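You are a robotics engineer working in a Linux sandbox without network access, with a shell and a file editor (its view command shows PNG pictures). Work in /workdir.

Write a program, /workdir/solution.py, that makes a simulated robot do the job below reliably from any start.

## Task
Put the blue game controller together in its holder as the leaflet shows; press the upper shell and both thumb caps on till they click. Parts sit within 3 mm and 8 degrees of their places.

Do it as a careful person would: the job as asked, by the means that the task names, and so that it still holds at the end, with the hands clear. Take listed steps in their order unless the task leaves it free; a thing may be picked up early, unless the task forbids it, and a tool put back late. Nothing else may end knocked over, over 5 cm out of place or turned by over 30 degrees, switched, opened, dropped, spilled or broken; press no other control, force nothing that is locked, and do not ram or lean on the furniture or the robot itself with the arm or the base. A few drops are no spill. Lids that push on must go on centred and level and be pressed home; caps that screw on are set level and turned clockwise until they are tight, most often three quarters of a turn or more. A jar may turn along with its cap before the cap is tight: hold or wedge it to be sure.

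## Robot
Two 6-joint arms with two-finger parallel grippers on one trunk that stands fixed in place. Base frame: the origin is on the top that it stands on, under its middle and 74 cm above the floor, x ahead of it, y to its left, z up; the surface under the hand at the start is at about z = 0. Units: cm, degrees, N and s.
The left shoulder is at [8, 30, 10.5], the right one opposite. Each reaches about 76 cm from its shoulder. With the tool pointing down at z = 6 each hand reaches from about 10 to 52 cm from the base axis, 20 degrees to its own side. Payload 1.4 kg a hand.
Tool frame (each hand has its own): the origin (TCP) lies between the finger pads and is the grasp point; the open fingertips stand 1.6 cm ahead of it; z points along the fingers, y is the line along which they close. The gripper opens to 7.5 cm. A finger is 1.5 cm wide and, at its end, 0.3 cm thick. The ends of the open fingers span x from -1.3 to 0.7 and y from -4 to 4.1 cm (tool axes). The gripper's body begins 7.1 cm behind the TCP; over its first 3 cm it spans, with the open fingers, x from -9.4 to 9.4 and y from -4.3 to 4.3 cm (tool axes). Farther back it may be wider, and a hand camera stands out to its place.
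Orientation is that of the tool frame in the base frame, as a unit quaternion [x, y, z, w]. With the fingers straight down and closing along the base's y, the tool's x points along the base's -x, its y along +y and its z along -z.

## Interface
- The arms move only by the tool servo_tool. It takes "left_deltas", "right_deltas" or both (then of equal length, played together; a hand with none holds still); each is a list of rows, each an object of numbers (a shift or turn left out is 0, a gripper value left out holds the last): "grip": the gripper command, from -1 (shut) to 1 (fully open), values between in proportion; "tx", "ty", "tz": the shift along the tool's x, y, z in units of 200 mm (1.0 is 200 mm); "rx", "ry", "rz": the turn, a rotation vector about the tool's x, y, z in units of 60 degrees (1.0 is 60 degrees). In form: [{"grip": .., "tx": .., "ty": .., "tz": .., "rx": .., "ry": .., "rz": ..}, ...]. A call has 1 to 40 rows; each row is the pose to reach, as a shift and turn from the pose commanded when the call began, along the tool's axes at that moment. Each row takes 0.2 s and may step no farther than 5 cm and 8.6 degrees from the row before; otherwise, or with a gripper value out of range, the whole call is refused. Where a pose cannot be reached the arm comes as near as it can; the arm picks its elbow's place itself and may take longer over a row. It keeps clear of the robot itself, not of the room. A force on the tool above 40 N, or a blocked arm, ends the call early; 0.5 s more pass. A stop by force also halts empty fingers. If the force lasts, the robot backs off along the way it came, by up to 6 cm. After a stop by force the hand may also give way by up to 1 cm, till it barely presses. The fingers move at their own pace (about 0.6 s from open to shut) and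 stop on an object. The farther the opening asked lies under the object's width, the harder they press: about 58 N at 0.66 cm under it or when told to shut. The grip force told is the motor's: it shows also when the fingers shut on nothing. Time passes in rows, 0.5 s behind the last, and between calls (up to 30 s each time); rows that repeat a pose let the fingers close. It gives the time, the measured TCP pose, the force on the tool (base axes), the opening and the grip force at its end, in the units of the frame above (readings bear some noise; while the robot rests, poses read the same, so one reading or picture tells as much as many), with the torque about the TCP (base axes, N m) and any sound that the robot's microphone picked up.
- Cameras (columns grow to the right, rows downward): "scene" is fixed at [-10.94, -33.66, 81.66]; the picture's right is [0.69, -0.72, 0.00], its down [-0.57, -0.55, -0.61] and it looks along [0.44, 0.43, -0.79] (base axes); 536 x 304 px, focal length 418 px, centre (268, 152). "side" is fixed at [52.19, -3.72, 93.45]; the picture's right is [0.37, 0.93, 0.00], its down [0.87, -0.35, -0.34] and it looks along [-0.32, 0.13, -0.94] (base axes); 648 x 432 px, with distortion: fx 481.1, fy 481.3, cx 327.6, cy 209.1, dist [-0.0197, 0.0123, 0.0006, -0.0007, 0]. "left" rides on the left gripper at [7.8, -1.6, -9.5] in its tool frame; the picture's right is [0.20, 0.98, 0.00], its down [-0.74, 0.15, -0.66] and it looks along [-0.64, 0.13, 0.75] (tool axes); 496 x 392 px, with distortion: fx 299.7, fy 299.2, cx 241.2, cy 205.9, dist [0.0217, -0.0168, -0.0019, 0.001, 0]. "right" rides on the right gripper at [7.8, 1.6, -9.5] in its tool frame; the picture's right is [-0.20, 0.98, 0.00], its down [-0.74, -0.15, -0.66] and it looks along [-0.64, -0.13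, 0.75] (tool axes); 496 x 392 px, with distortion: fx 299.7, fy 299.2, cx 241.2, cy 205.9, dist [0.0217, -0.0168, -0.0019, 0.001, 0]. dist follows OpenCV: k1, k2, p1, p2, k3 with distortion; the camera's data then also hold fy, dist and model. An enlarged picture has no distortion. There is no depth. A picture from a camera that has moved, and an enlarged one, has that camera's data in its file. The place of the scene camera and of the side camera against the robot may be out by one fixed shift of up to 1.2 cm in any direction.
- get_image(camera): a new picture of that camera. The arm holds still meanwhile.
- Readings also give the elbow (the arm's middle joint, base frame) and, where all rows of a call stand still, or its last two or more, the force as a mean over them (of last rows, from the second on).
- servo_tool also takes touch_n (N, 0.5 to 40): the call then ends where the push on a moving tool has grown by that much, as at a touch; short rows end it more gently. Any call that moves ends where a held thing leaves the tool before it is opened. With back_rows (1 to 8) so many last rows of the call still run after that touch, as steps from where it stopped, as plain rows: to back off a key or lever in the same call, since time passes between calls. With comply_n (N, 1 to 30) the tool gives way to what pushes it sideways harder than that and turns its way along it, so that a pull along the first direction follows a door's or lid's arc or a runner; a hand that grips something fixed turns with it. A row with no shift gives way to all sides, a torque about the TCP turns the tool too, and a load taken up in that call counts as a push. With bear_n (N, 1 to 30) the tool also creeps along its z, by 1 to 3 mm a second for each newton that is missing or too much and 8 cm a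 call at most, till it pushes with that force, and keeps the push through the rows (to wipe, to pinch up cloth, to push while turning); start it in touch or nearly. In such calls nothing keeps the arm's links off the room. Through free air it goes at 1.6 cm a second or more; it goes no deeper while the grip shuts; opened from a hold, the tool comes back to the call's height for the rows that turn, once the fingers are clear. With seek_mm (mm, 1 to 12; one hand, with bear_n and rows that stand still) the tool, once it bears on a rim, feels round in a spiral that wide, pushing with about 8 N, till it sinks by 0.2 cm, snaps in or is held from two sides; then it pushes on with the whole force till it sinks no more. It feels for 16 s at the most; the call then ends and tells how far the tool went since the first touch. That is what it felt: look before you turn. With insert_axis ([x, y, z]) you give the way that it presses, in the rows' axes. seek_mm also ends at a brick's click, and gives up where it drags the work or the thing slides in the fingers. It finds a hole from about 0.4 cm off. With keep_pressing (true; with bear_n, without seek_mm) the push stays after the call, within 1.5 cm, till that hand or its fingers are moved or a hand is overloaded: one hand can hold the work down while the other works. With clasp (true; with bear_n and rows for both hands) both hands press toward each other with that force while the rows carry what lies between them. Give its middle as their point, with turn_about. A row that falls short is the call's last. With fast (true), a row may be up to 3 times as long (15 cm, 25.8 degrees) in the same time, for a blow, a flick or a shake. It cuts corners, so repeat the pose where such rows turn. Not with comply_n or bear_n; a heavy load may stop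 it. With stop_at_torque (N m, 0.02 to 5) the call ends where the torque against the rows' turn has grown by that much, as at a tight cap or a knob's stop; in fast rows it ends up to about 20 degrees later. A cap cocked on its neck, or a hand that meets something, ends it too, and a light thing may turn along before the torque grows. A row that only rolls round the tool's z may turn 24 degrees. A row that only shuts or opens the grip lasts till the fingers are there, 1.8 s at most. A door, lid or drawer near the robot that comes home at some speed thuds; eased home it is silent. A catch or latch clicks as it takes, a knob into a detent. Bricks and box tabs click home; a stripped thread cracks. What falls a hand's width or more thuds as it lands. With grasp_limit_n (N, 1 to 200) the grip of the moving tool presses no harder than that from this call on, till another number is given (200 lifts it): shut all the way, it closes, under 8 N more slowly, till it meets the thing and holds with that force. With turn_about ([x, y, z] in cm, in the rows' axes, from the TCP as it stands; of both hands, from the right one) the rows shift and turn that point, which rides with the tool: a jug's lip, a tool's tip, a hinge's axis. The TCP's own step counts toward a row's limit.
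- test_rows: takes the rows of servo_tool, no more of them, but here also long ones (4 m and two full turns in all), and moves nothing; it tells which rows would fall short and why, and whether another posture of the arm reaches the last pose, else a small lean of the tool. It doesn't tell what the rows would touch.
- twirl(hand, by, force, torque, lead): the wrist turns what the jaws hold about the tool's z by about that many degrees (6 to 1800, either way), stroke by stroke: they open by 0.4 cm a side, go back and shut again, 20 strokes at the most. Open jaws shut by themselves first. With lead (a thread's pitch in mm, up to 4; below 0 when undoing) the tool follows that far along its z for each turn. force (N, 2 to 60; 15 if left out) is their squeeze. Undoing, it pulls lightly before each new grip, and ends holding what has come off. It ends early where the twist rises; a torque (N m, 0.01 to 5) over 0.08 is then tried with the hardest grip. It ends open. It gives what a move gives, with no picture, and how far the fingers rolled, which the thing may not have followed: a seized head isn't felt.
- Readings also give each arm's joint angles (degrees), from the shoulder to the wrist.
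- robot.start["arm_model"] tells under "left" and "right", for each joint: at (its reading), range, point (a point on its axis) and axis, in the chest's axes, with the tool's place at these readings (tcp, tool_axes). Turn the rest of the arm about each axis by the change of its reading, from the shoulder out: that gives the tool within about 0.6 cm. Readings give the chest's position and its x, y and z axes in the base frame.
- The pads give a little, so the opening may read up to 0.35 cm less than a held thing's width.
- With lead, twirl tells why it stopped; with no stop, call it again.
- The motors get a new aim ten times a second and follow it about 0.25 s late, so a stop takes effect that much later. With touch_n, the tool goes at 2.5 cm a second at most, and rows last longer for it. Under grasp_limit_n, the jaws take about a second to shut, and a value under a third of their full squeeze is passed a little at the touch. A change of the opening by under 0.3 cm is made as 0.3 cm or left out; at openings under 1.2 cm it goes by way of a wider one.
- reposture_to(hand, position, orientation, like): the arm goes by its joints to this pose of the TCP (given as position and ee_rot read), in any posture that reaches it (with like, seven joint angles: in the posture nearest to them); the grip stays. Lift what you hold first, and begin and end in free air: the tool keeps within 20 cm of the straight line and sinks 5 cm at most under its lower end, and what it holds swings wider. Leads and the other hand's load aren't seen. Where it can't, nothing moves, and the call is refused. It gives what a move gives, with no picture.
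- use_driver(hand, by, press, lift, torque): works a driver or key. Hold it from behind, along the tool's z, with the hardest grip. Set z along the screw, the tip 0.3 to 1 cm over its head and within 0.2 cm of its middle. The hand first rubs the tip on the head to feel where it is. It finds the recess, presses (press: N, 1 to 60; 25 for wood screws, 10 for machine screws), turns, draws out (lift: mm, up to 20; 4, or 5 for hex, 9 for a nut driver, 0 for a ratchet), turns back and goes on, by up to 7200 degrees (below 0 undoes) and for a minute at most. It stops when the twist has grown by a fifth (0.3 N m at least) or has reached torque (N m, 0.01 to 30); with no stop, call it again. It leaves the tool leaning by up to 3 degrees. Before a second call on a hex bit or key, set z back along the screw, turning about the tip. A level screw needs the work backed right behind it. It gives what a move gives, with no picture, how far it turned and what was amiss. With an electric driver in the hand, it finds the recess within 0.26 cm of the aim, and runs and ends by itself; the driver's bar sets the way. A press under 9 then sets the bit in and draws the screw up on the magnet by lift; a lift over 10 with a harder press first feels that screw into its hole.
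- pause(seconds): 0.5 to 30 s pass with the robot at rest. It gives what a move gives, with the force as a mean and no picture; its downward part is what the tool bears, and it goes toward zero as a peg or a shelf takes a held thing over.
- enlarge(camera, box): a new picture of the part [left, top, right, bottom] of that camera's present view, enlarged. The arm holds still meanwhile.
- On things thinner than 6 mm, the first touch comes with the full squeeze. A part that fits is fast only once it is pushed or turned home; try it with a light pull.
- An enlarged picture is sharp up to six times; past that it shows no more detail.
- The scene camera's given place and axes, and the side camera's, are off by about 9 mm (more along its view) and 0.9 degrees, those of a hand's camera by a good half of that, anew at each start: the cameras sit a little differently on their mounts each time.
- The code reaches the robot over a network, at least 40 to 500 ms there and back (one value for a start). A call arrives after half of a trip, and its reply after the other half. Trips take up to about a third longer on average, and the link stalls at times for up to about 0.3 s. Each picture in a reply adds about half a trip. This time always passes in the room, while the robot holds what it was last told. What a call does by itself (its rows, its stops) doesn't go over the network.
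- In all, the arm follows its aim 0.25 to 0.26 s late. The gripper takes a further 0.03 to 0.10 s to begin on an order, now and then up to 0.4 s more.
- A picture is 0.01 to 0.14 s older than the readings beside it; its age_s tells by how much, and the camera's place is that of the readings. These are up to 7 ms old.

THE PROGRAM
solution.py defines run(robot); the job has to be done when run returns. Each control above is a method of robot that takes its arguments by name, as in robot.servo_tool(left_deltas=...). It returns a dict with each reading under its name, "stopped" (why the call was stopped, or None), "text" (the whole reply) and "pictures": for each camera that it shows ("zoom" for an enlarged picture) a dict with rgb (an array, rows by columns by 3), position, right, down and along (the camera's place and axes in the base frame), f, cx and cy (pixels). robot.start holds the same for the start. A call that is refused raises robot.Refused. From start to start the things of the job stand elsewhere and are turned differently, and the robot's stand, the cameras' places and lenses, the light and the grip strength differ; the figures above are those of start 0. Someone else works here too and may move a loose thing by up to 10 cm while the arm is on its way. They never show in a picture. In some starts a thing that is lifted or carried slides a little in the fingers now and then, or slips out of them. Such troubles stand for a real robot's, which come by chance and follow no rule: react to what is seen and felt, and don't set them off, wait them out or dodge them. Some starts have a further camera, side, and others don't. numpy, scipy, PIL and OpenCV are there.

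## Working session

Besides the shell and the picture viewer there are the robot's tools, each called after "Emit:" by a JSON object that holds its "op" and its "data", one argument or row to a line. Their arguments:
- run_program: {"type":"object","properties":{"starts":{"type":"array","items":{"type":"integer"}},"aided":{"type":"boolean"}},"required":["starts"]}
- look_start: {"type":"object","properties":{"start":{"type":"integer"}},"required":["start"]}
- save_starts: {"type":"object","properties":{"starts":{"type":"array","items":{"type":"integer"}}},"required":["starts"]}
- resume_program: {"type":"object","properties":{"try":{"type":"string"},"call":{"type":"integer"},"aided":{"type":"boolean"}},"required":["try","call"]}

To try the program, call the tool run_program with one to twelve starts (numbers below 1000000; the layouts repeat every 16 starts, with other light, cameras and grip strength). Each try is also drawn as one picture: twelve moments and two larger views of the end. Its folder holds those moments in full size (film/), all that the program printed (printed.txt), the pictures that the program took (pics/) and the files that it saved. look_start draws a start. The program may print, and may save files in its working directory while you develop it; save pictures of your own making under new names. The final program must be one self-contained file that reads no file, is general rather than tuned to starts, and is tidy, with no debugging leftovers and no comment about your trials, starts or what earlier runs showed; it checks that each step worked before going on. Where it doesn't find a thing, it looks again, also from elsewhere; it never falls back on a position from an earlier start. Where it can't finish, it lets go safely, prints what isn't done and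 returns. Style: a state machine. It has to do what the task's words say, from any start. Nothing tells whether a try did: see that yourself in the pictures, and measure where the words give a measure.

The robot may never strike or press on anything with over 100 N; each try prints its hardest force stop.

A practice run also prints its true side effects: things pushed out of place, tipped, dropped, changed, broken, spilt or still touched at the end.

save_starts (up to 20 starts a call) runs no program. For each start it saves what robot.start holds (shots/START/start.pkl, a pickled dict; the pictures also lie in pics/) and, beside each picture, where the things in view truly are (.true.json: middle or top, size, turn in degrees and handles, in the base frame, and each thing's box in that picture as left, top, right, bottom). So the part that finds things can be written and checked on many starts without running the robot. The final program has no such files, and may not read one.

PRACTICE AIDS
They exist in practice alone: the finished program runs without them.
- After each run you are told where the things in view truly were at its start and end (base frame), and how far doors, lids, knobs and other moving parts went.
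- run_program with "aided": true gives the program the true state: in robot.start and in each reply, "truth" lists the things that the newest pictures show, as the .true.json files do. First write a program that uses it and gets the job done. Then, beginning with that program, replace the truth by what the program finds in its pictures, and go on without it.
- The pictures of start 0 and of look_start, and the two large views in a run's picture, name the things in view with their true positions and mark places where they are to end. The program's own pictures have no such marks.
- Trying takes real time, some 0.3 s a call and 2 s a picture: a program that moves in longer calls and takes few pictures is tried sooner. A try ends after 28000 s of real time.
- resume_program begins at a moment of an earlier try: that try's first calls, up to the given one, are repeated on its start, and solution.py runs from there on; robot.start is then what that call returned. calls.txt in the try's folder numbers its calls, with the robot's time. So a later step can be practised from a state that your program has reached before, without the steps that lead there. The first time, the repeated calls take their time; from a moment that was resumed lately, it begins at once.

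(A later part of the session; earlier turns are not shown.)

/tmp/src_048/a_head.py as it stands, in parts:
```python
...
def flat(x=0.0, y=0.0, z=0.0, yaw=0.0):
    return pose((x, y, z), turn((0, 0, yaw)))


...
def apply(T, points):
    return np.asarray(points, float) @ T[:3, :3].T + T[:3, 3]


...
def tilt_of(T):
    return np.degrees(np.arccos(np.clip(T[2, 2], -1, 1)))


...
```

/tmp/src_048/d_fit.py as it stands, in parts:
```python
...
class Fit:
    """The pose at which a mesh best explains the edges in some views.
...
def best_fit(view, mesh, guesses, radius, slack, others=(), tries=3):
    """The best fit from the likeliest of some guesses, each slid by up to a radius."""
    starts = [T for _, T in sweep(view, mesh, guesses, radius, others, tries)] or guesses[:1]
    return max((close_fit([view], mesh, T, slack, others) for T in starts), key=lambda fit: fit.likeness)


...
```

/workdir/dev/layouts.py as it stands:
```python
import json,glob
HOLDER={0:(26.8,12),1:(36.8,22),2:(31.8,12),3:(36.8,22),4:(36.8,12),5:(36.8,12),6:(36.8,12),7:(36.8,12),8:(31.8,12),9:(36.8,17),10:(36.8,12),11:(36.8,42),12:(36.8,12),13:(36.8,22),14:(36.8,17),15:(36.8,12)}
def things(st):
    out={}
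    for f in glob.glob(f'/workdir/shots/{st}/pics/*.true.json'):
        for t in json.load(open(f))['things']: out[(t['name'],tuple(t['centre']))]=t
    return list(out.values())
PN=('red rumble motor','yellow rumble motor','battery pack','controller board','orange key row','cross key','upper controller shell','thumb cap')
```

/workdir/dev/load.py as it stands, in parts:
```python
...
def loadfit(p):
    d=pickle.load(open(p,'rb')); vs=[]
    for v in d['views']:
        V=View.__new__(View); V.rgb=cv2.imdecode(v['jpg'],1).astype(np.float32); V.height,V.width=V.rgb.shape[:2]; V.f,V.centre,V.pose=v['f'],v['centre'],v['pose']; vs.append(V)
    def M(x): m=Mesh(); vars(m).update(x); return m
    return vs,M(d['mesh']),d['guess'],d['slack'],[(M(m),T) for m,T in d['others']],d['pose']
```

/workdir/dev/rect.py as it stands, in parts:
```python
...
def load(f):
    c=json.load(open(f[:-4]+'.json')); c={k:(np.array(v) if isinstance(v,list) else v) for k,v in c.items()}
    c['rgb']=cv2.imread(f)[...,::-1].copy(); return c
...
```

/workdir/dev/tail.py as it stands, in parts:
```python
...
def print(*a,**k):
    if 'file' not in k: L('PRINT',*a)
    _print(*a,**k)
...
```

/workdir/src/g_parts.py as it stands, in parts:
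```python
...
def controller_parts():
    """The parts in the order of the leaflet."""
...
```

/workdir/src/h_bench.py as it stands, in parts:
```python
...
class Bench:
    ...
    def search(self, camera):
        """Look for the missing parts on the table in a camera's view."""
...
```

```bash
cd /workdir; cat src/d_fit.py
```

```text
# ---------------------------------------------------------------- fitting meshes to pictures

# Log colour to (brightness, red-green, yellow-blue); brightness counts less, for shadows.
OPPONENT = np.array([[0.25, 0.25, 0.25], [0.9, -0.9, 0.0], [0.5, 0.5, -1.0]], np.float32)


def opponent(rgb):
    return np.log(np.asarray(rgb, np.float32) + 12) @ OPPONENT.T


class View:
    """A picture without distortion, and the pose of its camera."""

    def __init__(self, picture, camera_pose=None):
        self.rgb = np.asarray(picture["rgb"], np.float32)
        self.height, self.width = self.rgb.shape[:2]
        self.f = float(picture["f"])
        self.centre = np.array([picture["cx"], picture["cy"]], float) - 0.5
        if picture.get("dist") is not None:
            K = np.array([[self.f, 0, self.centre[0]], [0, self.f, self.centre[1]], [0, 0, 1]])
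            lens = K.copy()
            lens[1, 1] = picture.get("fy", self.f)
            maps = cv2.initUndistortRectifyMap(lens, np.asarray(picture["dist"], float), None, K,
                                               (self.width, self.height), cv2.CV_32FC1)
            self.rgb = cv2.remap(self.rgb, *maps, cv2.INTER_LINEAR, borderMode=cv2.BORDER_REPLICATE)
        if camera_pose is None:
            axes = np.c_[picture["right"], picture["down"], picture["along"]]
            camera_pose = pose(picture["position"], Rotation.from_matrix(axes).as_matrix())
        self.pose = camera_pose

    def project(self, points):
        """Pixels and depths of points."""
        local = apply(inv(self.pose), points)
        depth = local[..., 2]
        return self.centre + self.f * local[..., :2] / np.maximum(depth, 0.5)[..., None], depth

    def on_plane(self, pixels, height=0.0):
        rays = np.c_[(np.atleast_2d(pixels) - self.centre) / self.f, np.ones(len(np.atleast_2d(pixels)))]
        rays = rays @ self.pose[:3, :3].T
        reach = (height - self.pose[2, 3]) / np.minimum(rays[:, 2], -1e-3)
        return self.pose[:3, 3] + rays * reach[:, None]

    def holds(self, pixels, margin=0.0):
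        return ((pixels > margin) & (pixels < np.array([self.width, self.height]) - 1 - margin)).all(-1)

    def box(self, point, size):
        """The part of the picture that shows `size` cm around a point, enlarged six times at most."""
        pixel, depth = self.project(point)
        whole = np.array([self.width, self.height], float)
        half = whole / 2 * np.clip(self.f * size / max(depth, 1.0) / whole.min(), 1 / 6, 1)
        middle = np.clip(pixel, half, whole - half)
        return np.clip(np.r_[middle - half, middle + half], 0, np.tile(whole, 2)).tolist()

    def sample(self, pixels):
        pixels = np.asarray(pixels, np.float32)
        return cv2.remap(self.rgb, pixels[..., 0], pixels[..., 1], cv2.INTER_LINEAR,
                         borderMode=cv2.BORDER_REPLICATE)


class Render:
    """Tells which face of some placed meshes a view shows at a pixel."""

    def __init__(self, view, placed):
        corners = np.vstack([apply(T, mesh.points)[mesh.faces] for mesh, T in placed])
        colours = np.vstack([mesh.colours for mesh, _ in placed])
        kinds = np.concatenate([mesh.kinds for mesh, _ in placed])
        normals = np.cross(corners[:, 1] - corners[:, 0], corners[:, 2] - corners[:, 0])
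        normals /= np.linalg.norm(normals, axis=1)[:, None] + 1e-12
        pixels, depth = view.project(corners)
        corner = np.concatenate([pixels, np.ones(pixels.shape[:2] + (1,))], -1)
        keep = ((depth > 0.5).all(1) & (np.linalg.det(corner) < -0.02) & (pixels.max(1) > 0).all(1)
                & (pixels.min(1) < (view.width, view.height)).all(1))
        self.low, self.high = pixels[keep].min(1), pixels[keep].max(1)
        self.weights = np.linalg.inv(corner[keep])
        self.planes = np.vstack([np.einsum("fij,fj->fi", self.weights, 1 / depth[keep]), np.zeros(3)])
        shade = 0.62 + 0.38 * np.maximum(normals[keep, 2:], 0)
        self.colours = np.vstack([colours[keep] * shade, TABLE])
        self.kinds = kinds[keep]

    def faces_at(self, pixels):
        """Index of the nearest face at each pixel (-1 is the table), and the colour that it has there."""
        x, y = pixels[:, :1].astype(np.float32), pixels[:, 1:].astype(np.float32)
        point, face = np.nonzero((x >= self.low[:, 0]) & (x <= self.high[:, 0])
                                 & (y >= self.low[:, 1]) & (y <= self.high[:, 1]))
        where = np.c_[pixels[point], np.ones(len(point))]
        inside = (np.einsum("ni,nij->nj", where, self.weights[face]) > -1e-6).all(1)
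        in_hole = np.bincount(point[inside & (self.kinds[face] == MOUTH)], minlength=len(pixels)) > 1
        inside &= ~in_hole[point] | (self.kinds[face] == SOLID)
        order = np.argsort((where[inside] * self.planes[face[inside]]).sum(1))
        found = np.full(len(pixels), -1)
        found[point[inside][order]] = face[inside][order]
        return found, self.colours[found] * np.where(in_hole, 0.45, 1.0)[:, None]

    def nearness(self, faces, pixels):
        return (np.c_[pixels, np.ones(len(pixels))] * self.planes[faces]).sum(1)


class Edges:
    """Points on the edges that a placed mesh should show in a view, with their colour steps."""

    def __init__(self, view, mesh, T, others=(), spacing=4.0):
        self.view = view
        ends, depth = view.project(apply(T, mesh.points)[mesh.lines])
        along = ends[:, 1] - ends[:, 0]
        length = np.linalg.norm(along, axis=1) * (depth > 0.5).all(1)
        spacing = max(spacing, np.minimum(length, 500).sum() / 5000)
        total = np.cumsum(np.minimum(length, 2000))
        marks = np.arange(spacing / 2, total[-1], spacing)
        line = np.searchsorted(total, marks)
        share = 1 - (total[line] - marks) / np.minimum(length[line], 2000)
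        start, end = mesh.points[mesh.lines[line].T]
        points = start + share[:, None] * (end - start)
        pixels, depth = view.project(apply(T, points))
        normals = np.c_[along[line, 1], -along[line, 0]] / length[line, None]

        render = Render(view, [(mesh, T), *others])
        (front, ahead), (back, behind) = (render.faces_at(pixels + side * normals) for side in (1.5, -1.5))
        nearest = np.maximum(render.nearness(front, pixels), render.nearness(back, pixels))
        steps = opponent(ahead) - opponent(behind)
        size = np.linalg.norm(steps, axis=1)
        keep = view.holds(pixels, 3) & (np.abs(nearest * depth - 1) * depth < 0.02) & (size > 0.1)
        self.points, self.pixels, self.normals = points[keep], pixels[keep], normals[keep]
        self.size, self.trust = size[keep], np.ones((keep.sum(), 3), np.float32)
        self.trust[np.linalg.norm(steps[keep, 1:], axis=1) > 0.12, 0] = 0.5
        steps = steps[keep] * self.trust
        self.steps = steps / np.linalg.norm(steps, axis=1)[:, None]

    def __len__(self):
        return len(self.points)

    def strength(self, slope, step):
        """0..1: how sharp some edges are, and how well their colour steps agree with the expected
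        ones.  Both are indexed by point first.  Shadows may turn a step round, so each counts a little."""
        extra = (slice(None),) + (None,) * (step.ndim - 2)
        step = step * self.trust[extra]
        agreement = (step * self.steps[extra]).sum(-1) / np.sqrt((step ** 2).sum(-1) + 1e-9)
        slope = (slope ** 2).sum(-1)
        return slope / (slope + (0.012 + 0.03 * self.size[extra]) ** 2) * (0.3 + 0.7 * np.maximum(agreement, 0))

    def search(self, reach):
        """Find the likeliest edges across each point: their offsets in pixels and strengths."""
        offsets = np.arange(-int(reach) - 4, int(reach) + 4.5, 0.5)
        across = self.pixels[:, None] + offsets[:, None] * self.normals[:, None]
        tangent = self.normals[:, None, ::-1] * (1, -1)
        colour = sum(self.view.sample(across + k * tangent) for k in (-1.5, 0, 1.5)) / 3
        slope = 2 * ndimage.gaussian_filter1d(colour, 1.6, axis=1, order=1)
        step = ndimage.gaussian_filter1d(opponent(colour), 3.2, axis=1, order=1)
        strength = self.strength((slope / (colour + 12)) @ OPPONENT.T, step)
        steepness = np.linalg.norm(slope, axis=2)
        before, here, after = steepness[:, :-2], steepness[:, 1:-1], steepness[:, 2:]
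        peaks = strength[:, 1:-1] * ((here > before) & (here >= after))
        exact = offsets[1:-1] + 0.25 * (after - before) / np.maximum(2 * here - before - after, 1e-6)
        best = np.argsort(-peaks, axis=1)[:, :4]
        self.offsets = np.take_along_axis(exact, best, 1)
        self.strengths = np.take_along_axis(peaks, best, 1)

    def match(self, T, spread):
        """Distance of each point, placed by T, to its likeliest edge, and the belief in it."""
        pixels, _ = self.view.project(apply(T, self.points))
        gaps = self.offsets - ((pixels - self.pixels) * self.normals).sum(1)[:, None]
        belief = self.strengths * np.exp(-0.5 * (gaps / spread) ** 2)
        best = belief.argmax(1)[:, None]
        return np.take_along_axis(gaps, best, 1)[:, 0], np.take_along_axis(belief, best, 1)[:, 0]

    def jacobian(self, T):
        """Pixels that each point moves across its edge for each unit of a step of T."""
        world = apply(T, self.points)
        pixels, depth = self.view.project(world)
        local = np.c_[self.view.f * self.normals, -((pixels - self.view.centre) * self.normals).sum(1)]
        shift = (local / depth[:, None]) @ self.view.pose[:3, :3].T
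        return np.c_[shift, np.radians(np.cross(world - T[:3, 3], shift))]


class Fit:
    """The pose at which a mesh best explains the edges in some views.

    `slack` holds the standard deviations of the guess along the base's axes and about its own.
    `score` is the share of the expected edges that were found, `likeness` the same with more weight
    on the bold ones, and `doubt` holds the deviations that remain.
    """

    def __init__(self, views, mesh, guess, slack, others=(), reach=8.0, start=None):
        axes = block_diag(np.eye(3), guess[:3, :3])
        prior = axes @ np.diag(1 / np.asarray(slack, float) ** 2) @ axes.T
        self.pose = guess if start is None else start
        self.score, self.likeness, self.count, self.doubt = 0.0, 0.0, 0, np.asarray(slack, float)
        for spreads in ((reach, reach, reach / 1.5, reach / 2), (reach / 2, reach / 3, 2, 1.5), (1.5, 1, 1)):
            edges = [e for e in (Edges(v, mesh, self.pose, others) for v in views) if len(e) > 5]
            if not edges:
                return
            for e in edges:
                e.search(1.5 * spreads[0])
            for spread in spreads:
                gap, belief = np.hstack([e.match(self.pose, spread) for e in edges])
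                J = np.vstack([e.jacobian(self.pose) for e in edges])
                weighted = J.T * belief / (1.3 * spread) ** 2
                information = weighted @ J + prior
                pull = weighted @ gap + prior @ step_between(self.pose, guess)
                self.pose = nudged(self.pose, np.linalg.solve(information, pull))
        belief = np.concatenate([e.match(self.pose, 1.2)[1] for e in edges])
        self.score, self.count = float(belief.mean()), len(belief)
        self.likeness = (self.score + np.average(belief, weights=np.concatenate([e.size for e in edges]) ** 2)) / 2
        self.doubt = np.sqrt(np.diag(np.linalg.inv(information)))


def sweep(view, mesh, guesses, radius, others=(), keep=1):
    """Slide the edges of each guessed pose over the picture, by up to `radius` cm.

    Gives the best (score, pose) pairs; the poses keep their heights.
    """
    depth = view.project(guesses[0][:3, 3])[1]
    cell = max(1.0, view.f / depth * np.ptp(mesh.points[:, :2], axis=0).max() / 70, view.f / depth * radius / 28)
    colours = opponent(cv2.GaussianBlur(view.rgb, (0, 0), 0.7 * cell))
    rows, columns = int(view.height / cell) + 1, int(view.width / cell) + 1
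    shrink = np.float32([[cell, 0, 0], [0, cell, 0]])
    colours = cv2.warpAffine(colours, shrink, (columns, rows), flags=cv2.INTER_LINEAR | cv2.WARP_INVERSE_MAP)
    span = int(radius * view.f / depth / cell) + 1
    slopes = [np.pad(g, ((span + 1,) * 2, (span + 1,) * 2, (0, 0))) for g in np.gradient(colours, axis=(1, 0))]
    windows = [np.lib.stride_tricks.sliding_window_view(g, (2 * span + 1,) * 2, (0, 1)) for g in slopes]
    results = []
    for guess in guesses:
        edges = Edges(view, mesh, guess, others, spacing=max(2.5, 2 * cell))
        if len(edges) < 8:
            continue
        x, y = np.round(edges.pixels / cell).astype(int).T + 1
        normals = edges.normals.astype(np.float32)[:, :, None, None, None]
        gradient = np.moveaxis(windows[0][y, x] * normals[:, 0] + windows[1][y, x] * normals[:, 1], 1, -1)
        scores = edges.strength(0.6 * gradient, gradient).mean(0)
        row, column = np.unravel_index(scores.argmax(), scores.shape)
        middle = apply(guess, edges.points.mean(0))
        shifted = view.project(middle)[0] + cell * np.array([column - span, row - span])
        shift = view.on_plane(shifted, middle[2])[0] - middle
        results.append((float(scores.max()), pose(shift) @ guess))
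    return sorted(results, key=lambda r: -r[0])[:keep]


def close_fit(views, mesh, guess, slack, others=(), radius=0.3):
    """The best of a few fits that set out from a guess, and from the best place within a radius of it."""
    starts = [(2.0, guess), (5.0, guess)] + [(5.0, T) for _, T in sweep(views[0], mesh, [guess], radius, others)]
    rough = max((Fit(views[:1], mesh, guess, slack, others, *start) for start in starts), key=lambda fit: fit.score)
    return Fit(views, mesh, guess, slack, others, 4.0 if views[1:] else 2.0, rough.pose)


def best_fit(view, mesh, guesses, radius, slack, others=(), tries=3):
    """The best fit from the likeliest of some guesses, each slid by up to a radius."""
    starts = [T for _, T in sweep(view, mesh, guesses, radius, others, tries)] or guesses[:1]
    return max((close_fit([view], mesh, T, slack, others) for T in starts), key=lambda fit: fit.likeness)


def backdrop(view, mesh, T):
    """A placed mesh that looks the same in a view, but lies so far off that it hides nothing."""
    eye = view.pose[:3, 3]
    return mesh, pose(-eye, 2 * np.eye(3)) @ T


def reckoned(seen, eye, expected, slack, doubt):
    """The shift along the line of sight that best squares a point that was seen with its expected place.

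    Only its size tells how far off a thing is, which leaves some `doubt`.  `slack` is that of the expected place.
    """
    sight = (seen - eye) / norm(seen - eye)
    weights = sight / np.square(slack)
    return pose(sight * (weights @ (expected - seen)) / (weights @ sight + 1 / doubt ** 2))
```

View /tmp/m.png

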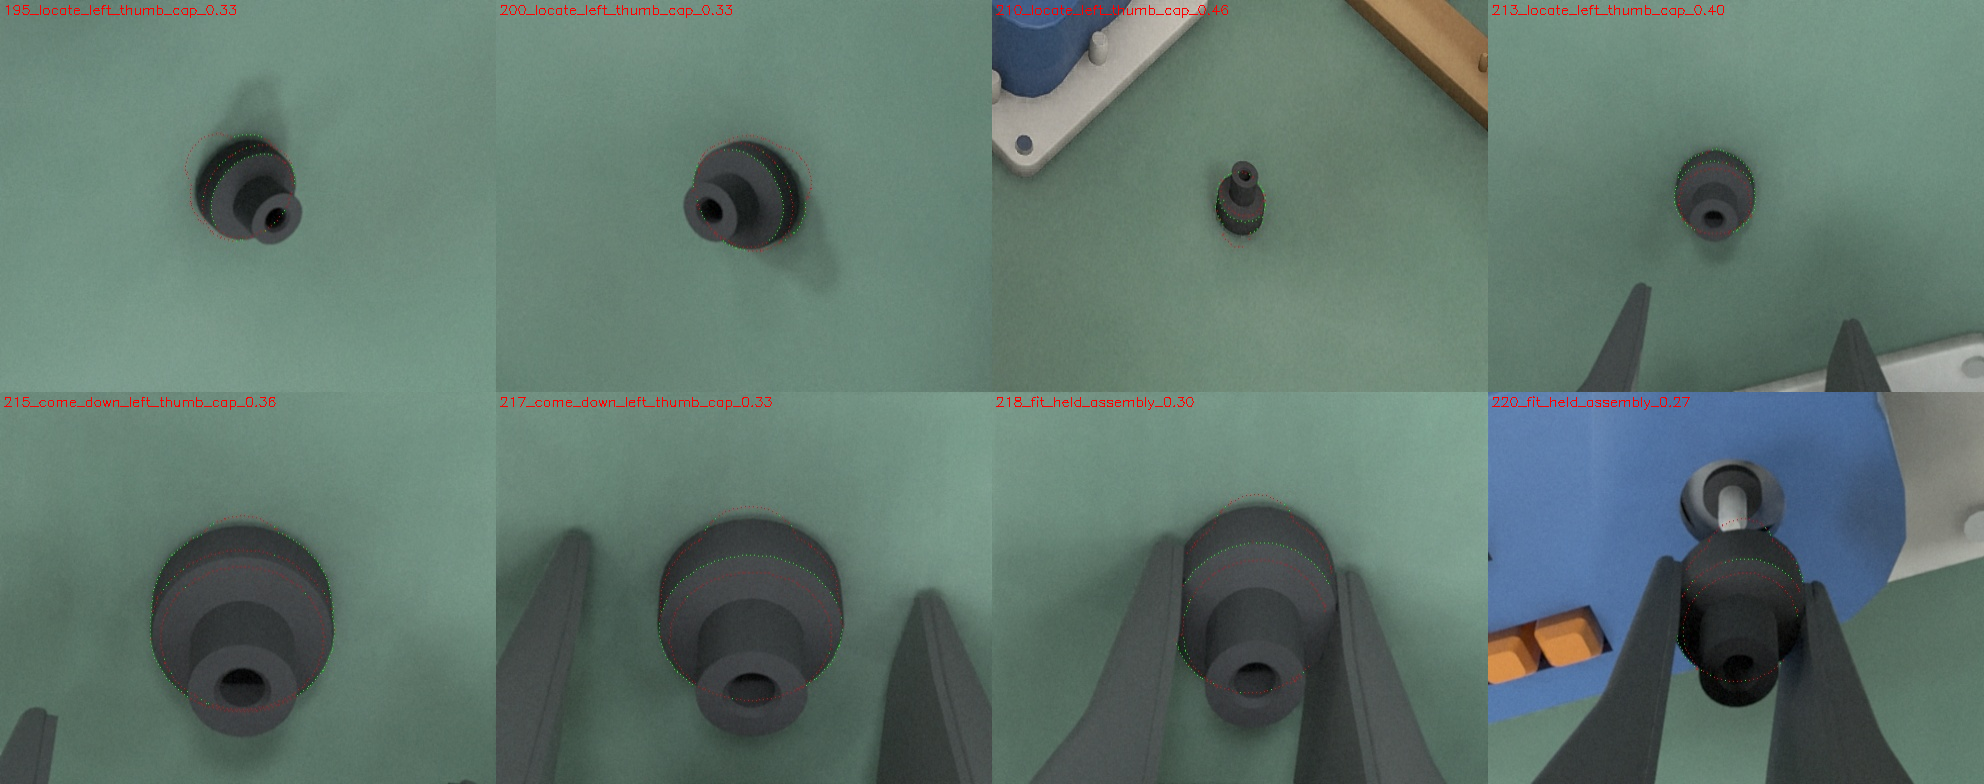

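```bash
cd /workdir; cat dev/tail.py; cat dev/t8.py | head -40; cat dev/ck.py; cat dev/load.py | head -60
```

```text
# ======== dev tail: logging, checkpoints
import pickle, time, os, glob, sys
np.set_printoptions(precision=2,suppress=True,linewidth=200)
NAMES={'lower shell':'lower controller shell','red motor':'red rumble motor','yellow motor':'yellow rumble motor','battery':'battery pack','board':'controller board','key row':'orange key row','cross key':'cross key','upper shell':'upper controller shell','left thumb cap':'thumb cap','right thumb cap':'thumb cap'}
class D: fmax=0; clock=0; n=0; calls=0; t0=time.time(); job=None; state=''; fits=[]; log=open('log.txt','w'); truth={}; stop=None; cpu=0
def L(*a): print(f'[{D.calls} {time.time()-D.t0:.0f}s]',*a,file=D.log,flush=True)
_print=print
def print(*a,**k):
    if 'file' not in k: L('PRINT',*a)
    _print(*a,**k)
def vpack(v): return dict(jpg=cv2.imencode('.png',np.clip(v.rgb,0,255).astype('u1'))[1],f=v.f,centre=v.centre,pose=v.pose.copy())
def shot(tag,views,placed):
    ims=[]
    for v in views:
        im=np.clip(255*(np.maximum(v.rgb,0)/255)**0.8,0,255).astype('u1')[...,::-1].copy()
        for k,(mesh,T) in enumerate(placed[:1]):
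            e=Edges(v,mesh,T,list(placed[1:]),spacing=4)
            if len(e):
                e.search(3); g,b=e.match(T,1.2)
                for p,bb in zip(e.pixels,b): im[int(round(p[1])),int(round(p[0]))]=(0,255,0) if bb>0.4 else (0,0,255)
        ims.append(cv2.resize(im,(496,392)))
    D.n+=1; os.makedirs('f',exist_ok=True); name='f/%03d_%s'%(D.n,tag.replace(' ','_')); cv2.imwrite(name+'.jpg',np.hstack(ims)); return name
def mname(mesh):
    for p in D.job.bench.parts:
        if p.mesh is mesh: return p.name
    return 'assembly'
_close_fit=close_fit
def close_fit(views,mesh,guess,slack,others=(),*a,**k):
    f=_close_fit(views,mesh,guess,slack,others,*a,**k); f.args=(views,mesh,guess,slack,others)
    if sys._getframe(1).f_code.co_name not in ('<genexpr>','<listcomp>','locate','best_fit'): note(f,sys._getframe(1).f_code.co_name)
    return f
def note(f,who,extra=''):
    views,mesh,guess,slack,others=f.args
    name=shot(f'{who}_{mname(mesh)}_{f.score:.2f}',views,[(mesh,f.pose),*others])
    pickle.dump(dict(views=[vpack(v) for v in views],mesh=vars(mesh),guess=guess,slack=slack,others=[(vars(m),T) for m,T in others],pose=f.pose),open(name+'.pkl','wb'))
    L(f'   #{D.n} {who} {mname(mesh)} score {f.score:.2f} n {f.count} at',f.pose[:3,3],f'yaw {yaw_of(f.pose):.1f} tilt {tilt_of(f.pose):.1f} moved',step_between(guess,f.pose),extra)
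_locate=Bench.locate
def locate(s,*a,**k):
    f=_locate(s,*a,**k); note(f,'locate',a[0].name); return f
Bench.locate=locate
_leaf=Bench.find_leaflet
def leaf(s,hand):
    _leaf(s,hand); L('  leaflet',None if s.leaflet is None else step_between(np.eye(4),inv(s.holder)@s.leaflet))
Bench.find_leaflet=leaf
_choose=Job.choose_move
def choose(s,part):
    _choose(s,part); m=s.move; t=m.source@m.grasp
    L('  move',m.hand.name,m.part.name,f'cost {m.cost:.1f}',(m.hold.yaw,round(m.hold.width,2),np.round(m.hold.middle,1).tolist()),'open %.1f'%m.opening,'tool yaw %.0f tilt %.0f'%(yaw_of(t@inv(DOWN)),180-tilt_of(t)),'from',m.source[:3,3],'tilt %.0f'%tilt_of(m.source),'spot',None if m.spot is None else (m.spot[:2,3],round(yaw_of(m.spot)),round(tilt_of(m.spot))),'' if m.pull is None else m.pull,'AT' if m.at_hand() else '')
Job.choose_move=choose
_measure=Job.measure
def measure(s,*a,**k):
    m=_measure(s,*a,**k); L('  miss',m,'F',s.hand.force,'grip',step_between(np.eye(4),s.move.grasp@s.grip),'err',s.hand.error); return m
Job.measure=measure
_reck=reckoned
def reckoned(seen,eye,expected,*a):
    T=_reck(seen,eye,expected,*a)
    if sys._getframe(1).f_code.co_name!='fit_held': L('  reckoned off',seen+T[:3,3]-expected,'shift',T[:3,3])
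    return T
def post(s):
    b=s.bench; ims=[]
    for c in b.cameras+[s.hand]: ims.append(cv2.resize(c.look().rgb[...,::-1].astype('u1'),(600,392)))
    for c in b.cameras+[s.hand]: ims.append(cv2.resize(c.look(s.hand.pose[:3,3]-(0,0,2),16).rgb[...,::-1].astype('u1'),(600,392)))
    k=len(ims)//2; cv2.imwrite('post.jpg',np.vstack([np.hstack(ims[:k]),np.hstack(ims[k:])]))
    if s.part and NAMES[s.part.name] in D.truth: t=D.truth[NAMES[s.part.name]]; L('  truth',t['name'],t['centre'],t['yaw'],t['tilt'],t['foot_top_z'],'hand',s.hand.pose[:3,3],s.hand.opening)
    return True
_top=TopView.__init__
def top(s,view,shown):
    _top(s,view,shown); im=np.clip(view.sample(view.project(CELLS)[0]),0,255).astype('u1')[...,::-1]*shown[...,None]; c=np.zeros_like(im); c[shown&s.bare]=(60,90,60)
    for t,col in dict(warm=(0,140,255),blue=(255,80,0),green=(0,255,0),light=(255,255,255),dark=(255,0,255)).items(): c[shown&s.tints[t]]=col
    D.n+=1; os.makedirs('f',exist_ok=True); cv2.imwrite('f/%03d_top.png'%D.n,np.hstack([im[::-1,::-1],c[::-1,::-1]])); pickle.dump(dict(view=vpack(view),shown=shown),open('f/%03d_top.pkl'%D.n,'wb'))
TopView.__init__=top
class Spy:
    def __init__(s,r): s.r=r; s.start=r.start; s.Refused=r.Refused
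    def __getattr__(s,n):
        def call(**k):
            t=time.time(); out=getattr(s.r,n)(**k); D.calls+=1; D.cpu+=time.time()-t
            for t in sorted(out.get('truth',[]) or [],key=lambda t:t['centre'][2]): D.truth[t['name']]=t
            D.fmax=max(D.fmax,out.get('left_ft_force',[0,0,0])[2]); D.clock=out.get('clock',0)
            if out.get('stopped'): L('  STOP',out['stopped'])
            x=[p for p in out['text'].split('\n') if not p.startswith(('clock','left_','right_','chest','left joints','right joints','stops so far'))]
            x=[p for p in x if p.strip() and not p.startswith('(')] if n=='servo_tool' else [p for p in x if 'sound' in p or 'click' in p]
            if x: L('  SAYS',x)
            return out
        return call
def save(job,name):
    b=job.bench; m=job.move; H=lambda h:dict(error=h.error,doubt=h.doubt,mount=h.mount,home=h.home,aim=h.aim,calibrated=h.calibrated)
    d=dict(state=name,calls=D.calls,holder=b.holder,built=set(b.built),free=b.free,taken=b.taken,poses=[p.pose for p in b.parts],parts=[{k:getattr(p,k) for k in ('fallen','shifted','failed_grasps','false_places','setbacks','moves','approaches','pressings')} for p in b.parts],clicks=job.link.clicks,
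           left=H(b.left),right=H(b.right),hand=job.hand.name,part=job.part and job.part.name,start=D.start,cams={c.name:c.lens.pose for c in b.cameras},
           job={k:v for k,v in vars(job).items() if k not in ('bench','hand','part','move','find_holder','link','cover','looks')},leaflet=b.leaflet,cover=job.cover and job.cover.name,
           move=m and dict(part=m.part.name,hand=m.hand.name,hold=vars(m.hold),rest={k:v for k,v in vars(m).items() if k not in ('part','hand','hold')}))
    os.makedirs('ck',exist_ok=True); pickle.dump({k:v for k,v in d.items() if k!='start'},open('ck/%04d.pkl'%D.calls,'wb'))
def restore(job,d,reply):
    b=job.bench; P={p.name:p for p in b.parts}
    b.leaflet=d.get('leaflet')
    if d['holder'] is not None: b.put_holder(d['holder'])
    b.built=set(d['built'])-{'plate'}; b.shell.mesh=shell_with(b.contents())
    b.free,b.taken=(np.pad(g,((CELLS.shape[0]-g.shape[0],0),(0,0))) for g in (d['free'],d['taken']))
    for p,T in zip(b.parts[::-1],d['poses'][::-1]): p.pose=T
    for p,x in zip(b.parts[::-1],d.get('parts',[])[::-1]): vars(p).update(x)
    for c in b.cameras: c.lens.pose=d['cams'][c.name]
    for n in ('left','right'):
        h=getattr(b,n)
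        if reply is not None: h.note(reply); h.aim=h.read
        vars(h).update(d[n])
    job.cover=P.get(d.get('cover'))
    if b.holder is not None: b.put_holder(b.holder)
    job.hand=getattr(b,d['hand']); job.part=P.get(d['part']); vars(job).update(d['job'])
    if d['move']:
        m=d['move']; job.move=Move.__new__(Move); vars(job.move).update(m['rest']); job.move.part=P[m['part']]; job.move.hand=getattr(b,m['hand'])
        job.move.hold=Hold(*[m['hold'][k] for k in ('yaw','width','tip','middle','frame') if k in m['hold']])
    D.calls=d['calls']; job.link.clicks=d.get('clicks',0)
def wrap_state(name):
    f=getattr(Job,name)
    def g(s):
        L('==',name,s.part.name if s.part else '',f'(t {D.clock:.0f})'); save(s,name)
        if D.stop and D.stop(s,name): return None
        D.fmax=0
        try: r=f(s)
        finally:
            if name=='press': L('  bore',D.fmax)
        if name=='survey':
            for p in s.bench.parts: L('  found',p.name,None if p.pose is None else (p.pose[:3,3],round(yaw_of(p.pose))))
        if name in ('inspect','approach') and NAMES[s.part.name] in D.truth: t=D.truth[NAMES[s.part.name]]; L('  truth',t['centre'],t['yaw'],t['tilt'],t['foot_top_z'])
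        return r
    g.__name__=name; setattr(Job,name,g)
for _n,_f in list(vars(Job).items()):
    if callable(_f) and getattr(_f,'__code__',None) and _f.__code__.co_argcount==1 and _n in STATES if 'STATES' in globals() else _n in ('find_holder','take_bearings','survey','next_part','search','plan','approach','grasp','set_aside','carry','insert','press','release','inspect','recover','give_up','finish','review','come_down','rake'): wrap_state(_n)
RESUME=None
def run(robot):
    spy=Spy(robot); D.start=None
    if robot.start['clock']>0:
        global RESUME
        if isinstance(RESUME,list): RESUME=min(RESUME,key=lambda r:abs(float(open(r[0]+'/calls.txt').readlines()[r[1]-1].split()[1])-robot.start['clock']))
        reply=robot.start; spy.start=pickle.load(open(RESUME[0]+'/start.pkl','rb')); pickle.dump(spy.start,open('start.pkl','wb'))
        D.job=job=Job(spy); d=pickle.load(open(RESUME[0]+'/ck/%04d.pkl'%RESUME[1],'rb')); restore(job,d,reply)
        first=getattr(job,RESUME[2] if len(RESUME)>2 else d['state']); job.find_holder=lambda:first
    else:
        pickle.dump(dict(robot.start),open('start.pkl','wb')); D.job=job=Job(spy)
    job.run(); L('END')
exec(open('/workdir/dev/load.py').read())
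exec(open('/workdir/src/d_fit.py').read().replace('        self.points, self.pixels, self.normals =','        self.line, self.share = line[keep], share[keep]\n        self.points, self.pixels, self.normals ='))
src=open('/workdir/dev/lib.py').read(); exec(src[src.index('def calib'):src.index('def savepar')])
def unpack(d):
    v=View.__new__(View); v.rgb=cv2.imdecode(d['jpg'],1).astype('f4'); v.height,v.width=v.rgb.shape[:2]; v.f=d['f']; v.centre=d['centre']; v.pose=d['pose']; return v
def mk(d):
    m=Mesh(); vars(m).update(d); m.kinds=d.get("kinds",np.zeros(len(m.faces),int)); return m
def loadfit(f):
    d=pickle.load(open(f,'rb')); d['views']=[unpack(v) for v in d['views']]
    if 'others' in d: d['others']=[(mk(m),T) for m,T in d['others']]; d['mesh']=mk(d['mesh'])
    return d
exec(open('/workdir/dev/load.py').read())
_src=open('/workdir/dev/tail.py').read()
exec(_src[_src.index('def restore'):_src.index('def wrap_state')])
class D: calls=0
def from_ck(run,calls):
    class R: start=pickle.load(open(f'/workdir/runs/{run}/start.pkl','rb'))
    job=Job(R); d=pickle.load(open(f'/workdir/runs/{run}/ck/%04d.pkl'%calls,'rb')); restore(job,d,None); return job
import pickle,sys,time,json,os,glob
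sys.path.insert(0,'/workdir'); sys.path.insert(0,'/workdir/dev')
for f in sorted(glob.glob('/workdir/src/[a-z]_*.py')): exec(compile(open(f).read(),f,'exec'))
from layouts import *
np.set_printoptions(precision=2,suppress=True,linewidth=200)
class FakeRobot:
    Refused=KeyError
    def __init__(s,st): s.start=pickle.load(open(f'/workdir/shots/{st}/start.pkl','rb'))
    def get_image(s,camera): return dict(s.start,text='')
    def enlarge(s,camera,box):
        v=View(s.start['pictures'][camera]); k=v.width/(box[2]-box[0])
        M=np.float32([[k,0,-k*box[0]+(k-1)/2],[0,k,-k*box[1]+(k-1)/2]])
        return {'text':'','pictures':{'zoom':dict(rgb=cv2.warpAffine(v.rgb,M,(v.width,v.height),flags=cv2.INTER_CUBIC),f=v.f*k,cx=k*(v.centre[0]+.5-box[0]),cy=k*(v.centre[1]+.5-box[1]))}}
def draw(view,placed,gamma=0.8,scale=1):
    im=np.clip(255*(np.maximum(view.rgb,0)/255)**gamma,0,255).astype('u1')[...,::-1].copy()
    if scale!=1: im=cv2.resize(im,None,fx=scale,fy=scale,interpolation=cv2.INTER_CUBIC)
    for k,(mesh,T) in enumerate(placed):
        e=Edges(view,mesh,T,placed[:k]+placed[k+1:],spacing=4)
        if len(e):
            e.search(3); g,b=e.match(T,1.2)
            for p,bb in zip(e.pixels,b): cv2.circle(im,tuple(np.round((p+0.5)*scale-0.5).astype(int)),1 if scale>1.4 else 0,(0,255,0) if bb>0.4 else (0,0,255),-1)
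    return im
def grid(ims,cols,path='/tmp/m.png'):
    h=max(i.shape[0] for i in ims); w=max(i.shape[1] for i in ims)
    ims=[np.pad(i,((0,h-i.shape[0]),(0,w-i.shape[1]),(0,0))) for i in ims]
    ims+=[ims[0]*0]*(-len(ims)%cols)
    cv2.imwrite(path,np.vstack([np.hstack(ims[i:i+cols]) for i in range(0,len(ims),cols)]))
def loadfit(p):
    d=pickle.load(open(p,'rb')); vs=[]
    for v in d['views']:
        V=View.__new__(View); V.rgb=cv2.imdecode(v['jpg'],1).astype(np.float32); V.height,V.width=V.rgb.shape[:2]; V.f,V.centre,V.pose=v['f'],v['centre'],v['pose']; vs.append(V)
    def M(x): m=Mesh(); vars(m).update(x); return m
    return vs,M(d['mesh']),d['guess'],d['slack'],[(M(m),T) for m,T in d['others']],d['pose']
```

```bash
cd /workdir; cat src/e_arm.py
```

```text
# ---------------------------------------------------------------- arms and hands

DOWN = pose(rotation=np.diag([-1.0, 1.0, -1.0]))
FINGER_TIP, FULL_OPENING, LINK_BALLS = 1.8, 7.5, 10
JOINT_STIFFNESS = np.array([140, 140, 140, 18, 20, 18])  # N cm for each degree
RAIL = np.array(list(itertools.product(np.linspace(-9.4, 0.7, 6), (-4.3, -2, 0, 2, 4.3), (-7.1, -10))))
WRIST_MOTOR = np.array(list(itertools.product((0, 3, 5.9), (-3, 0, 3), (-3, 3))))
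FINGER_EDGE = np.array([(x, min(0.2 + 0.27 * depth, 2.4) if depth < 6 else 2.4, FINGER_TIP - depth)
                        for depth in (0, 0.6, 1.3, 2.1, 3.1, 4.3, 6.4, 8.7)
                        for x in np.linspace(0.7, -0.44 - depth, 4)])


def raised(T, by):
    return pose((0, 0, by)) @ T


def backed(tool, rise):
    """A tool pose drawn back along the fingers until it has risen by so much."""
    return tool @ pose((0, 0, rise / tool[2, 2]))


def line(start, goal, pace):
    """Poses on the straight way to a goal, `pace` cm apart at most."""
    step = step_between(start, goal)
    count = int(max(norm(step[:3]) / pace, norm(step[3:]) / 8.0)) + 1
    return [nudged(start, step * k / count) for k in range(1, count + 1)]


class Arm:
    """Kinematics of one arm, and balls that enclose it."""

    def __init__(self, start, side):
        model = start["arm_model"][side]
        chest = pose(start["chest position"], np.array(start["chest axes"]).T)
        self.moving = [k for k, (low, high) in enumerate(model["range"]) if high > low]
        self.at, self.range, points, axes = (np.array(model[key], float)[self.moving]
                                             for key in ("at", "range", "point", "axis"))
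        self.points = apply(chest, points)
        self.axes = axes @ chest[:3, :3].T / np.linalg.norm(axes, axis=1)[:, None]
        self.tool = chest @ pose(model["tcp"], Rotation.from_matrix(np.array(model["tool_axes"]).T).as_matrix())
        self.base = self.points[0, :2]
        camera = View(start["pictures"][side]).pose
        self.camera = inv(reading_of(start, side)) @ camera

    def chain(self, joints):
        """The tool's pose, and a point on each joint's axis with that axis."""
        R, shift, points, axes = np.eye(3), np.zeros(3), [], []
        for angle, point, axis in zip(joints - self.at, self.points, self.axes):
            points.append(R @ point + shift)
            axes.append(R @ axis)
            R = R @ turn(axis * angle)
            shift = points[-1] - R @ point
        return pose(shift, R) @ self.tool, np.array(points), np.array(axes)

    def bearing(self, T):
        """Direction in which the wrist stands out from the base when the tool is at T."""
        wrist = apply(T, apply(inv(self.tool), self.points[-1]))[:2] - self.base
        return np.degrees(np.arctan2(wrist[1], wrist[0]))

    def distance(self, T):
        return norm(T[:2, 3] - self.base)

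    def solve(self, T, margin=3.0):
        """Joint angles that put the tool at T, or None."""
        if not 8 < self.distance(T) < 68:
            return None
        joints = self.at.copy()
        swing = wrap(self.bearing(T) - self.bearing(self.tool))
        joints[0] += swing * self.axes[0, 2]
        joints[-1] = wrap(joints[-1] + (yaw_of(T @ inv(self.tool)) - swing) * self.axes[-1, 2])
        if abs(joints[-1]) > self.range[-1, 1] + 30:
            return None
        weights = np.array([1, 1, 1, 0.35, 0.35, 0.35])
        for _ in range(14):
            joints = np.clip(joints, self.range[:, 0] + margin, self.range[:, 1] - margin)
            tool, points, axes = self.chain(joints)
            miss = weights * np.r_[T[:3, 3] - tool[:3, 3],
                                   np.degrees(cv2.Rodrigues(T[:3, :3] @ tool[:3, :3].T)[0].ravel())]
            if norm(miss) < 0.05:
                return joints
            J = weights[:, None] * np.vstack([np.radians(np.cross(axes, tool[:3, 3] - points)).T, axes.T])
            step = np.linalg.solve(J.T @ J + 2e-4 * np.eye(6), J.T @ miss)
            joints = joints + step * min(1.0, 30 / np.abs(step).max())
        return None

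    def lead(self, joints, force):
        """The step by which the aim has to lie beyond the tool for the soft joints to push with just this force."""
        tool, points, axes = self.chain(joints)
        torques = np.cross(axes, tool[:3, 3] - points) @ force
        return step_between(tool, self.chain(joints + torques / JOINT_STIFFNESS)[0])

    def balls(self, joints, opening, tool=None):
        """Rows of x, y, z and radius that outline the arm and its hand."""
        model, points, axes = self.chain(joints)
        links = np.vstack([np.linspace(points[1], points[2], 6)[2:], np.linspace(points[2], points[3], 6)])
        wrist = pose(points[4], np.c_[axes[4], np.cross(axes[5], axes[4]), axes[5]])
        fingers = FINGER_EDGE + (0, opening / 2, 0)
        hand = np.vstack([self.camera[:3, 3] - 1.1 * self.camera[:3, 2], RAIL, fingers, fingers * (1, -1, 1)])
        centres = np.vstack([links, apply(model if tool is None else tool, hand), apply(wrist, WRIST_MOTOR)])
        return np.c_[centres, np.r_[np.full(LINK_BALLS, 4.6), 2.0, np.zeros(len(centres) - LINK_BALLS - 1)]]


def reading_of(reply, side):
    return pose(reply[side + "_position"], Rotation.from_quat(reply[side + "_ee_rot"]).as_matrix())


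class Setback(Exception):
    """A step didn't work."""


class Link:
    """Calls the robot's controls, and counts the clicks that their replies tell of."""

    def __init__(self, robot):
        self.robot, self.start, self.clicks = robot, robot.start, 0

    def __call__(self, control, **arguments):
        try:
            reply = getattr(self.robot, control)(**arguments)
        except self.robot.Refused as refusal:
            raise Setback(f"refused: {refusal}") from refusal
        self.clicks += sum(line.startswith("heard") and ("snap" in line or "click" in line)
                           for line in reply["text"].splitlines())
        return reply


class Camera:
    def __init__(self, link, name):
        self.link, self.name = link, name
        self.lens = View(link.start["pictures"][name])
        self.doubt = np.array([0.7, 1.0, 1.0])

    def look(self, at=None, size=None):
        """The whole view, or `size` cm around a point enlarged."""
        if at is None:
            return View(self.link("get_image", camera=self.name)["pictures"][self.name], self.lens.pose)
        reply = self.link("enlarge", camera=self.name, box=self.lens.box(at, size))
        return View(reply["pictures"]["zoom"], self.lens.pose)

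    def in_front(self):
        """Placed meshes that belong to the camera's own carrier."""
        return []

    def anchor(self, seen, truth):
        """Put the camera's pose right by a thing that a fit has placed at `seen`."""
        self.lens.pose = truth @ inv(seen.pose) @ self.lens.pose


class Hand(Camera):
    """One hand with its camera.

    The readings are some millimetres and degrees off.  `error` is the step that puts them right,
    as far as the pictures have told, in axes that swing with the arm; `doubt` is how unsure the
    height and the two tilts still are.  `pose` is the reading put right.
    """

    def __init__(self, link, name):
        super().__init__(link, name)
        self.arm = Arm(link.start, name)
        self.mount, self.calibrated = self.arm.camera, False
        self.error, self.doubt = np.zeros(6), np.array([0.5, 3.0, 3.0])
        self.joints = self.home_joints = np.array(link.start[name + "_joint angles"], float)[self.arm.moving]
        self.note(link.start)
        self.home = self.aim = self.read

    def note(self, reply):
        joints = np.array(reply[self.name + "_joint angles"], float)[self.arm.moving]
        grown = np.hypot(self.doubt, norm(joints - self.joints) * np.array([0.006, 0.02, 0.02]))
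        self.doubt = np.maximum(self.doubt, np.minimum(grown, (0.4, 1.2, 1.2)))
        self.reply, self.joints = reply, joints
        self.read = reading_of(reply, self.name)
        self.opening = float(reply[self.name + "_width"])
        self.force = np.array(reply[self.name + "_ft_force"], float)

    def swing(self, T):
        return np.kron(np.eye(2), turn((0, 0, self.arm.bearing(T))))

    def put_right(self, reading):
        return nudged(reading, self.swing(reading) @ self.error)

    @property
    def pose(self):
        return self.put_right(self.read)

    def reading_for(self, T):
        rough = nudged(T, -self.swing(T) @ self.error)
        return nudged(T, -self.swing(rough) @ self.error)

    def anchor(self, seen, truth):
        self.error = self.swing(self.read).T @ step_between(self.read, truth @ inv(seen.pose) @ self.pose)
        self.doubt = np.minimum(self.doubt, np.maximum(3 * seen.doubt[2:5], (0.08, 0.3, 0.3)))

    def shift(self, by):
        """Take the hand to be so far from where it was thought to be."""
        self.error[:3] += self.swing(self.read)[:3, :3].T @ by

    # ------------------------------------------------ moving

    def play(self, poses, opening=None, gain=1.0, **options):
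        """Run through poses, one a row, and give the reason for a stop.

        The soft joints lag behind `aim`, the reading that they were last sent to.  `gain` is the
        share of that lag which is made up for: none where the hand touches something.
        """
        self.aim = nudged(self.aim, gain * step_between(self.aim, self.read))
        readings = [self.reading_for(T) for T in poses]
        readings = line(self.aim, readings[0], 4.5) + readings[1:]
        for first in range(0, len(readings), 40):
            batch = readings[first:first + 40]
            self.note(self.link("servo_tool", **self.rows(batch, opening), **options))
            self.aim = self.read if self.reply["stopped"] else batch[-1]
            if self.reply["stopped"]:
                return self.reply["stopped"]
        return None

    def rows(self, readings, opening=None):
        grip = {} if opening is None else {"grip": float(np.clip(2 * opening / FULL_OPENING - 1, -1, 1))}
        moves = [inv(self.aim) @ T for T in readings]
        values = [np.r_[move[:3, 3] / 20, turn_vector(move) / 60].tolist() for move in moves]
        return {self.name + "_deltas": [dict(zip(("tx", "ty", "tz", "rx", "ry", "rz"), row), **grip) for row in values]}

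    def reaches(self, goal):
        """Ask the robot whether the hand gets to a pose nearby, with a little to spare."""
        rows = self.rows([self.reading_for(T) for T in (goal, raised(goal, -0.5))])
        return "fall short" not in self.link("test_rows", **rows)["text"]

    def go(self, goal, opening=None, pace=3.0, gain=1.0, **options):
        start = nudged(self.aim, gain * step_between(self.aim, self.read))
        return self.play(line(self.put_right(start), goal, pace), opening, gain, **options)

    def settle(self, goal, within=0.1, pace=3.0):
        """Go to a pose, and make up for the joints' friction in further small moves."""
        stopped = self.go(goal, pace=pace, gain=0.7)
        for _ in range(3):
            miss = step_between(self.pose, goal)
            if stopped or norm(miss[:3]) + norm(miss[3:]) / 15 < within or self.force[2] > 7:
                break
            stopped = self.go(goal, gain=0.6)
        return stopped

    def set_fingers(self, opening, **options):
        self.play([self.put_right(self.aim)], opening, 0.0, **options)

    # ------------------------------------------------ looking

    def look(self, at=None, size=None):
        self.lens.pose = self.pose @ self.mount
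        return super().look(at, size)

    def in_front(self):
        return [(finger_mesh(self.opening), self.pose)]

    def calibrate(self):
        """Find out from the fingers in the picture how the camera sits on its mount."""
        mesh, tool = self.in_front()[0]
        views = [self.look(), self.look(apply(tool, (-1, 0, -1)), self.opening + 3)]
        fits = []
        for x, y in itertools.product((-1.0, 0.0, 1.0), (-0.6, 0.6)):
            guesses = [pose(views[0].pose[:3, :3] @ (y, x, depth)) @ tool for depth in np.arange(-2.0, 2.1, 0.4)]
            fits += [Fit(views[:1], mesh, T, (0.5, 0.5, 0.5, 0.4, 0.4, 0.4), reach=7)
                     for _, T in sweep(views[0], mesh, guesses, 1.0, keep=2)]
        rough = max(fits, key=lambda fit: fit.score).pose
        fit = Fit(views, mesh, pose(rough[:3, 3], tool[:3, :3]), (0.5, 0.5, 0.5, 0.1, 0.1, 0.1), reach=5, start=rough)
        if fit.score > 0.46:
            self.mount, self.calibrated = inv(fit.pose) @ views[0].pose, True
```

```bash
cd /workdir; nproc; cat > dev/t20.py <<'EOF'
exec(open('/workdir/dev/load.py').read())
import re
from multiprocessing import Pool
P={p.name:p for p in controller_parts()}
jobs=[]
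for run in sorted(glob.glob('runs/039_*')+glob.glob('runs/048_*')+glob.glob('runs/052_*')):
    st=''
    for l in open(run+'/log.txt'):
        m=re.search(r'== (\w+)',l)
        if m: st=m.group(1)
        m=re.search(r'#(\d+) locate (.*) score ([\d.]+)',l)
        if m and st=='approach':
            f=glob.glob(f'{run}/f/{int(m.group(1)):03d}_locate*.pkl')
            if f and not P[m.group(2)].broad: jobs.append((f[0],m.group(2)))
def one(j):
    f,n=j; vs,mesh,guess,slack,others,T=loadfit(f); p=P[n]
    up=Fit(vs,p.mesh,guess,slack,others,2.0,T)
    if up.likeness>0.65: return f,n,up.likeness,None,None,tilt_of(T)
    near=apply(T,p.middle); place=flat(*near[:2],0)
    t=best_fit(vs[0],p.mesh,[place@X for X in p.tipped],3.0,(1,1,0.8,8,8,0.01 if p.round else 6),others,5)
    return f,n,up.likeness,t.likeness,tilt_of(t.pose),tilt_of(T)
if __name__=='__main__':
    cv2.setNumThreads(1)
    with Pool(4) as pool: R=pool.map(one,jobs)
    print(len(R))
    for n in P:
        x=np.array([r[2] for r in R if r[1]==n])
        if len(x): print(n,len(x),np.quantile(x,[0,.1,.25,.5,.9]))
    for r in R:
        if r[3] is not None: print(r[0][5:40],r[1],'up %.2f (tilt %.0f) tipped %.2f tilt %.0f'%(r[2],r[5],r[3],r[4]),'<<<' if r[3]>r[2]+0.06 else '')
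EOF
OMP_NUM_THREADS=1 timeout 550 python3 dev/t20.py
```

```text
2
303
red motor 44 [0.01 0.66 0.71 0.74 0.78]
yellow motor 44 [0.66 0.7  0.72 0.74 0.77]
key row 48 [0.7  0.73 0.77 0.79 0.83]
cross key 50 [0.16 0.66 0.68 0.7  0.75]
left thumb cap 117 [0.15 0.61 0.73 0.76 0.79]
048_start104/f/231_locate_left_thum left thumb cap up 0.16 (tilt 0) tipped 0.54 tilt 71 <<<
048_start104/f/307_locate_left_thum left thumb cap up 0.16 (tilt 0) tipped 0.56 tilt 73 <<<
048_start105/f/134_locate_cross_key cross key up 0.16 (tilt 0) tipped 0.25 tilt 100 <<<
048_start108/f/042_locate_red_motor red motor up 0.01 (tilt 0) tipped 0.21 tilt 87 <<<
052_start117/f/047_locate_red_motor red motor up 0.53 (tilt 0) tipped 0.54 tilt 177 
052_start119/f/043_locate_red_motor red motor up 0.01 (tilt 0) tipped 0.54 tilt 177 <<<
052_start122/f/186_locate_left_thum left thumb cap up 0.15 (tilt 0) tipped 0.23 tilt 43 <<<
052_start122/f/213_locate_left_thum left thumb cap up 0.51 (tilt 0) tipped 0.73 tilt 177 <<<
052_start122/f/227_locate_left_thum left thumb cap up 0.55 (tilt 0) tipped 0.69 tilt 178 <<<
052_start122/f/242_locate_left_thum left thumb cap up 0.57 (tilt 0) tipped 0.72 tilt 178 <<<
052_start122/f/301_locate_left_thum left thumb cap up 0.51 (tilt 0) tipped 0.71 tilt 178 <<<
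052_start122/f/343_locate_left_thum left thumb cap up 0.56 (tilt 0) tipped 0.69 tilt 178 <<<
052_start122/f/391_locate_left_thum left thumb cap up 0.54 (tilt 0) tipped 0.69 tilt 178 <<<
052_start122/f/406_locate_left_thum left thumb cap up 0.43 (tilt 0) tipped 0.72 tilt 178 <<<
052_start122/f/459_locate_left_thum left thumb cap up 0.64 (tilt 179) tipped 0.63 tilt 179 
052_start126/f/210_locate_left_thum left thumb cap up 0.26 (tilt 0) tipped 0.75 tilt 83 <<<
052_start126/f/229_locate_left_thum left thumb cap up 0.35 (tilt 0) tipped 0.78 tilt 86 <<<
052_start127/f/049_locate_red_motor red motor up 0.02 (tilt 0) tipped 0.10 tilt 95 <<<
```

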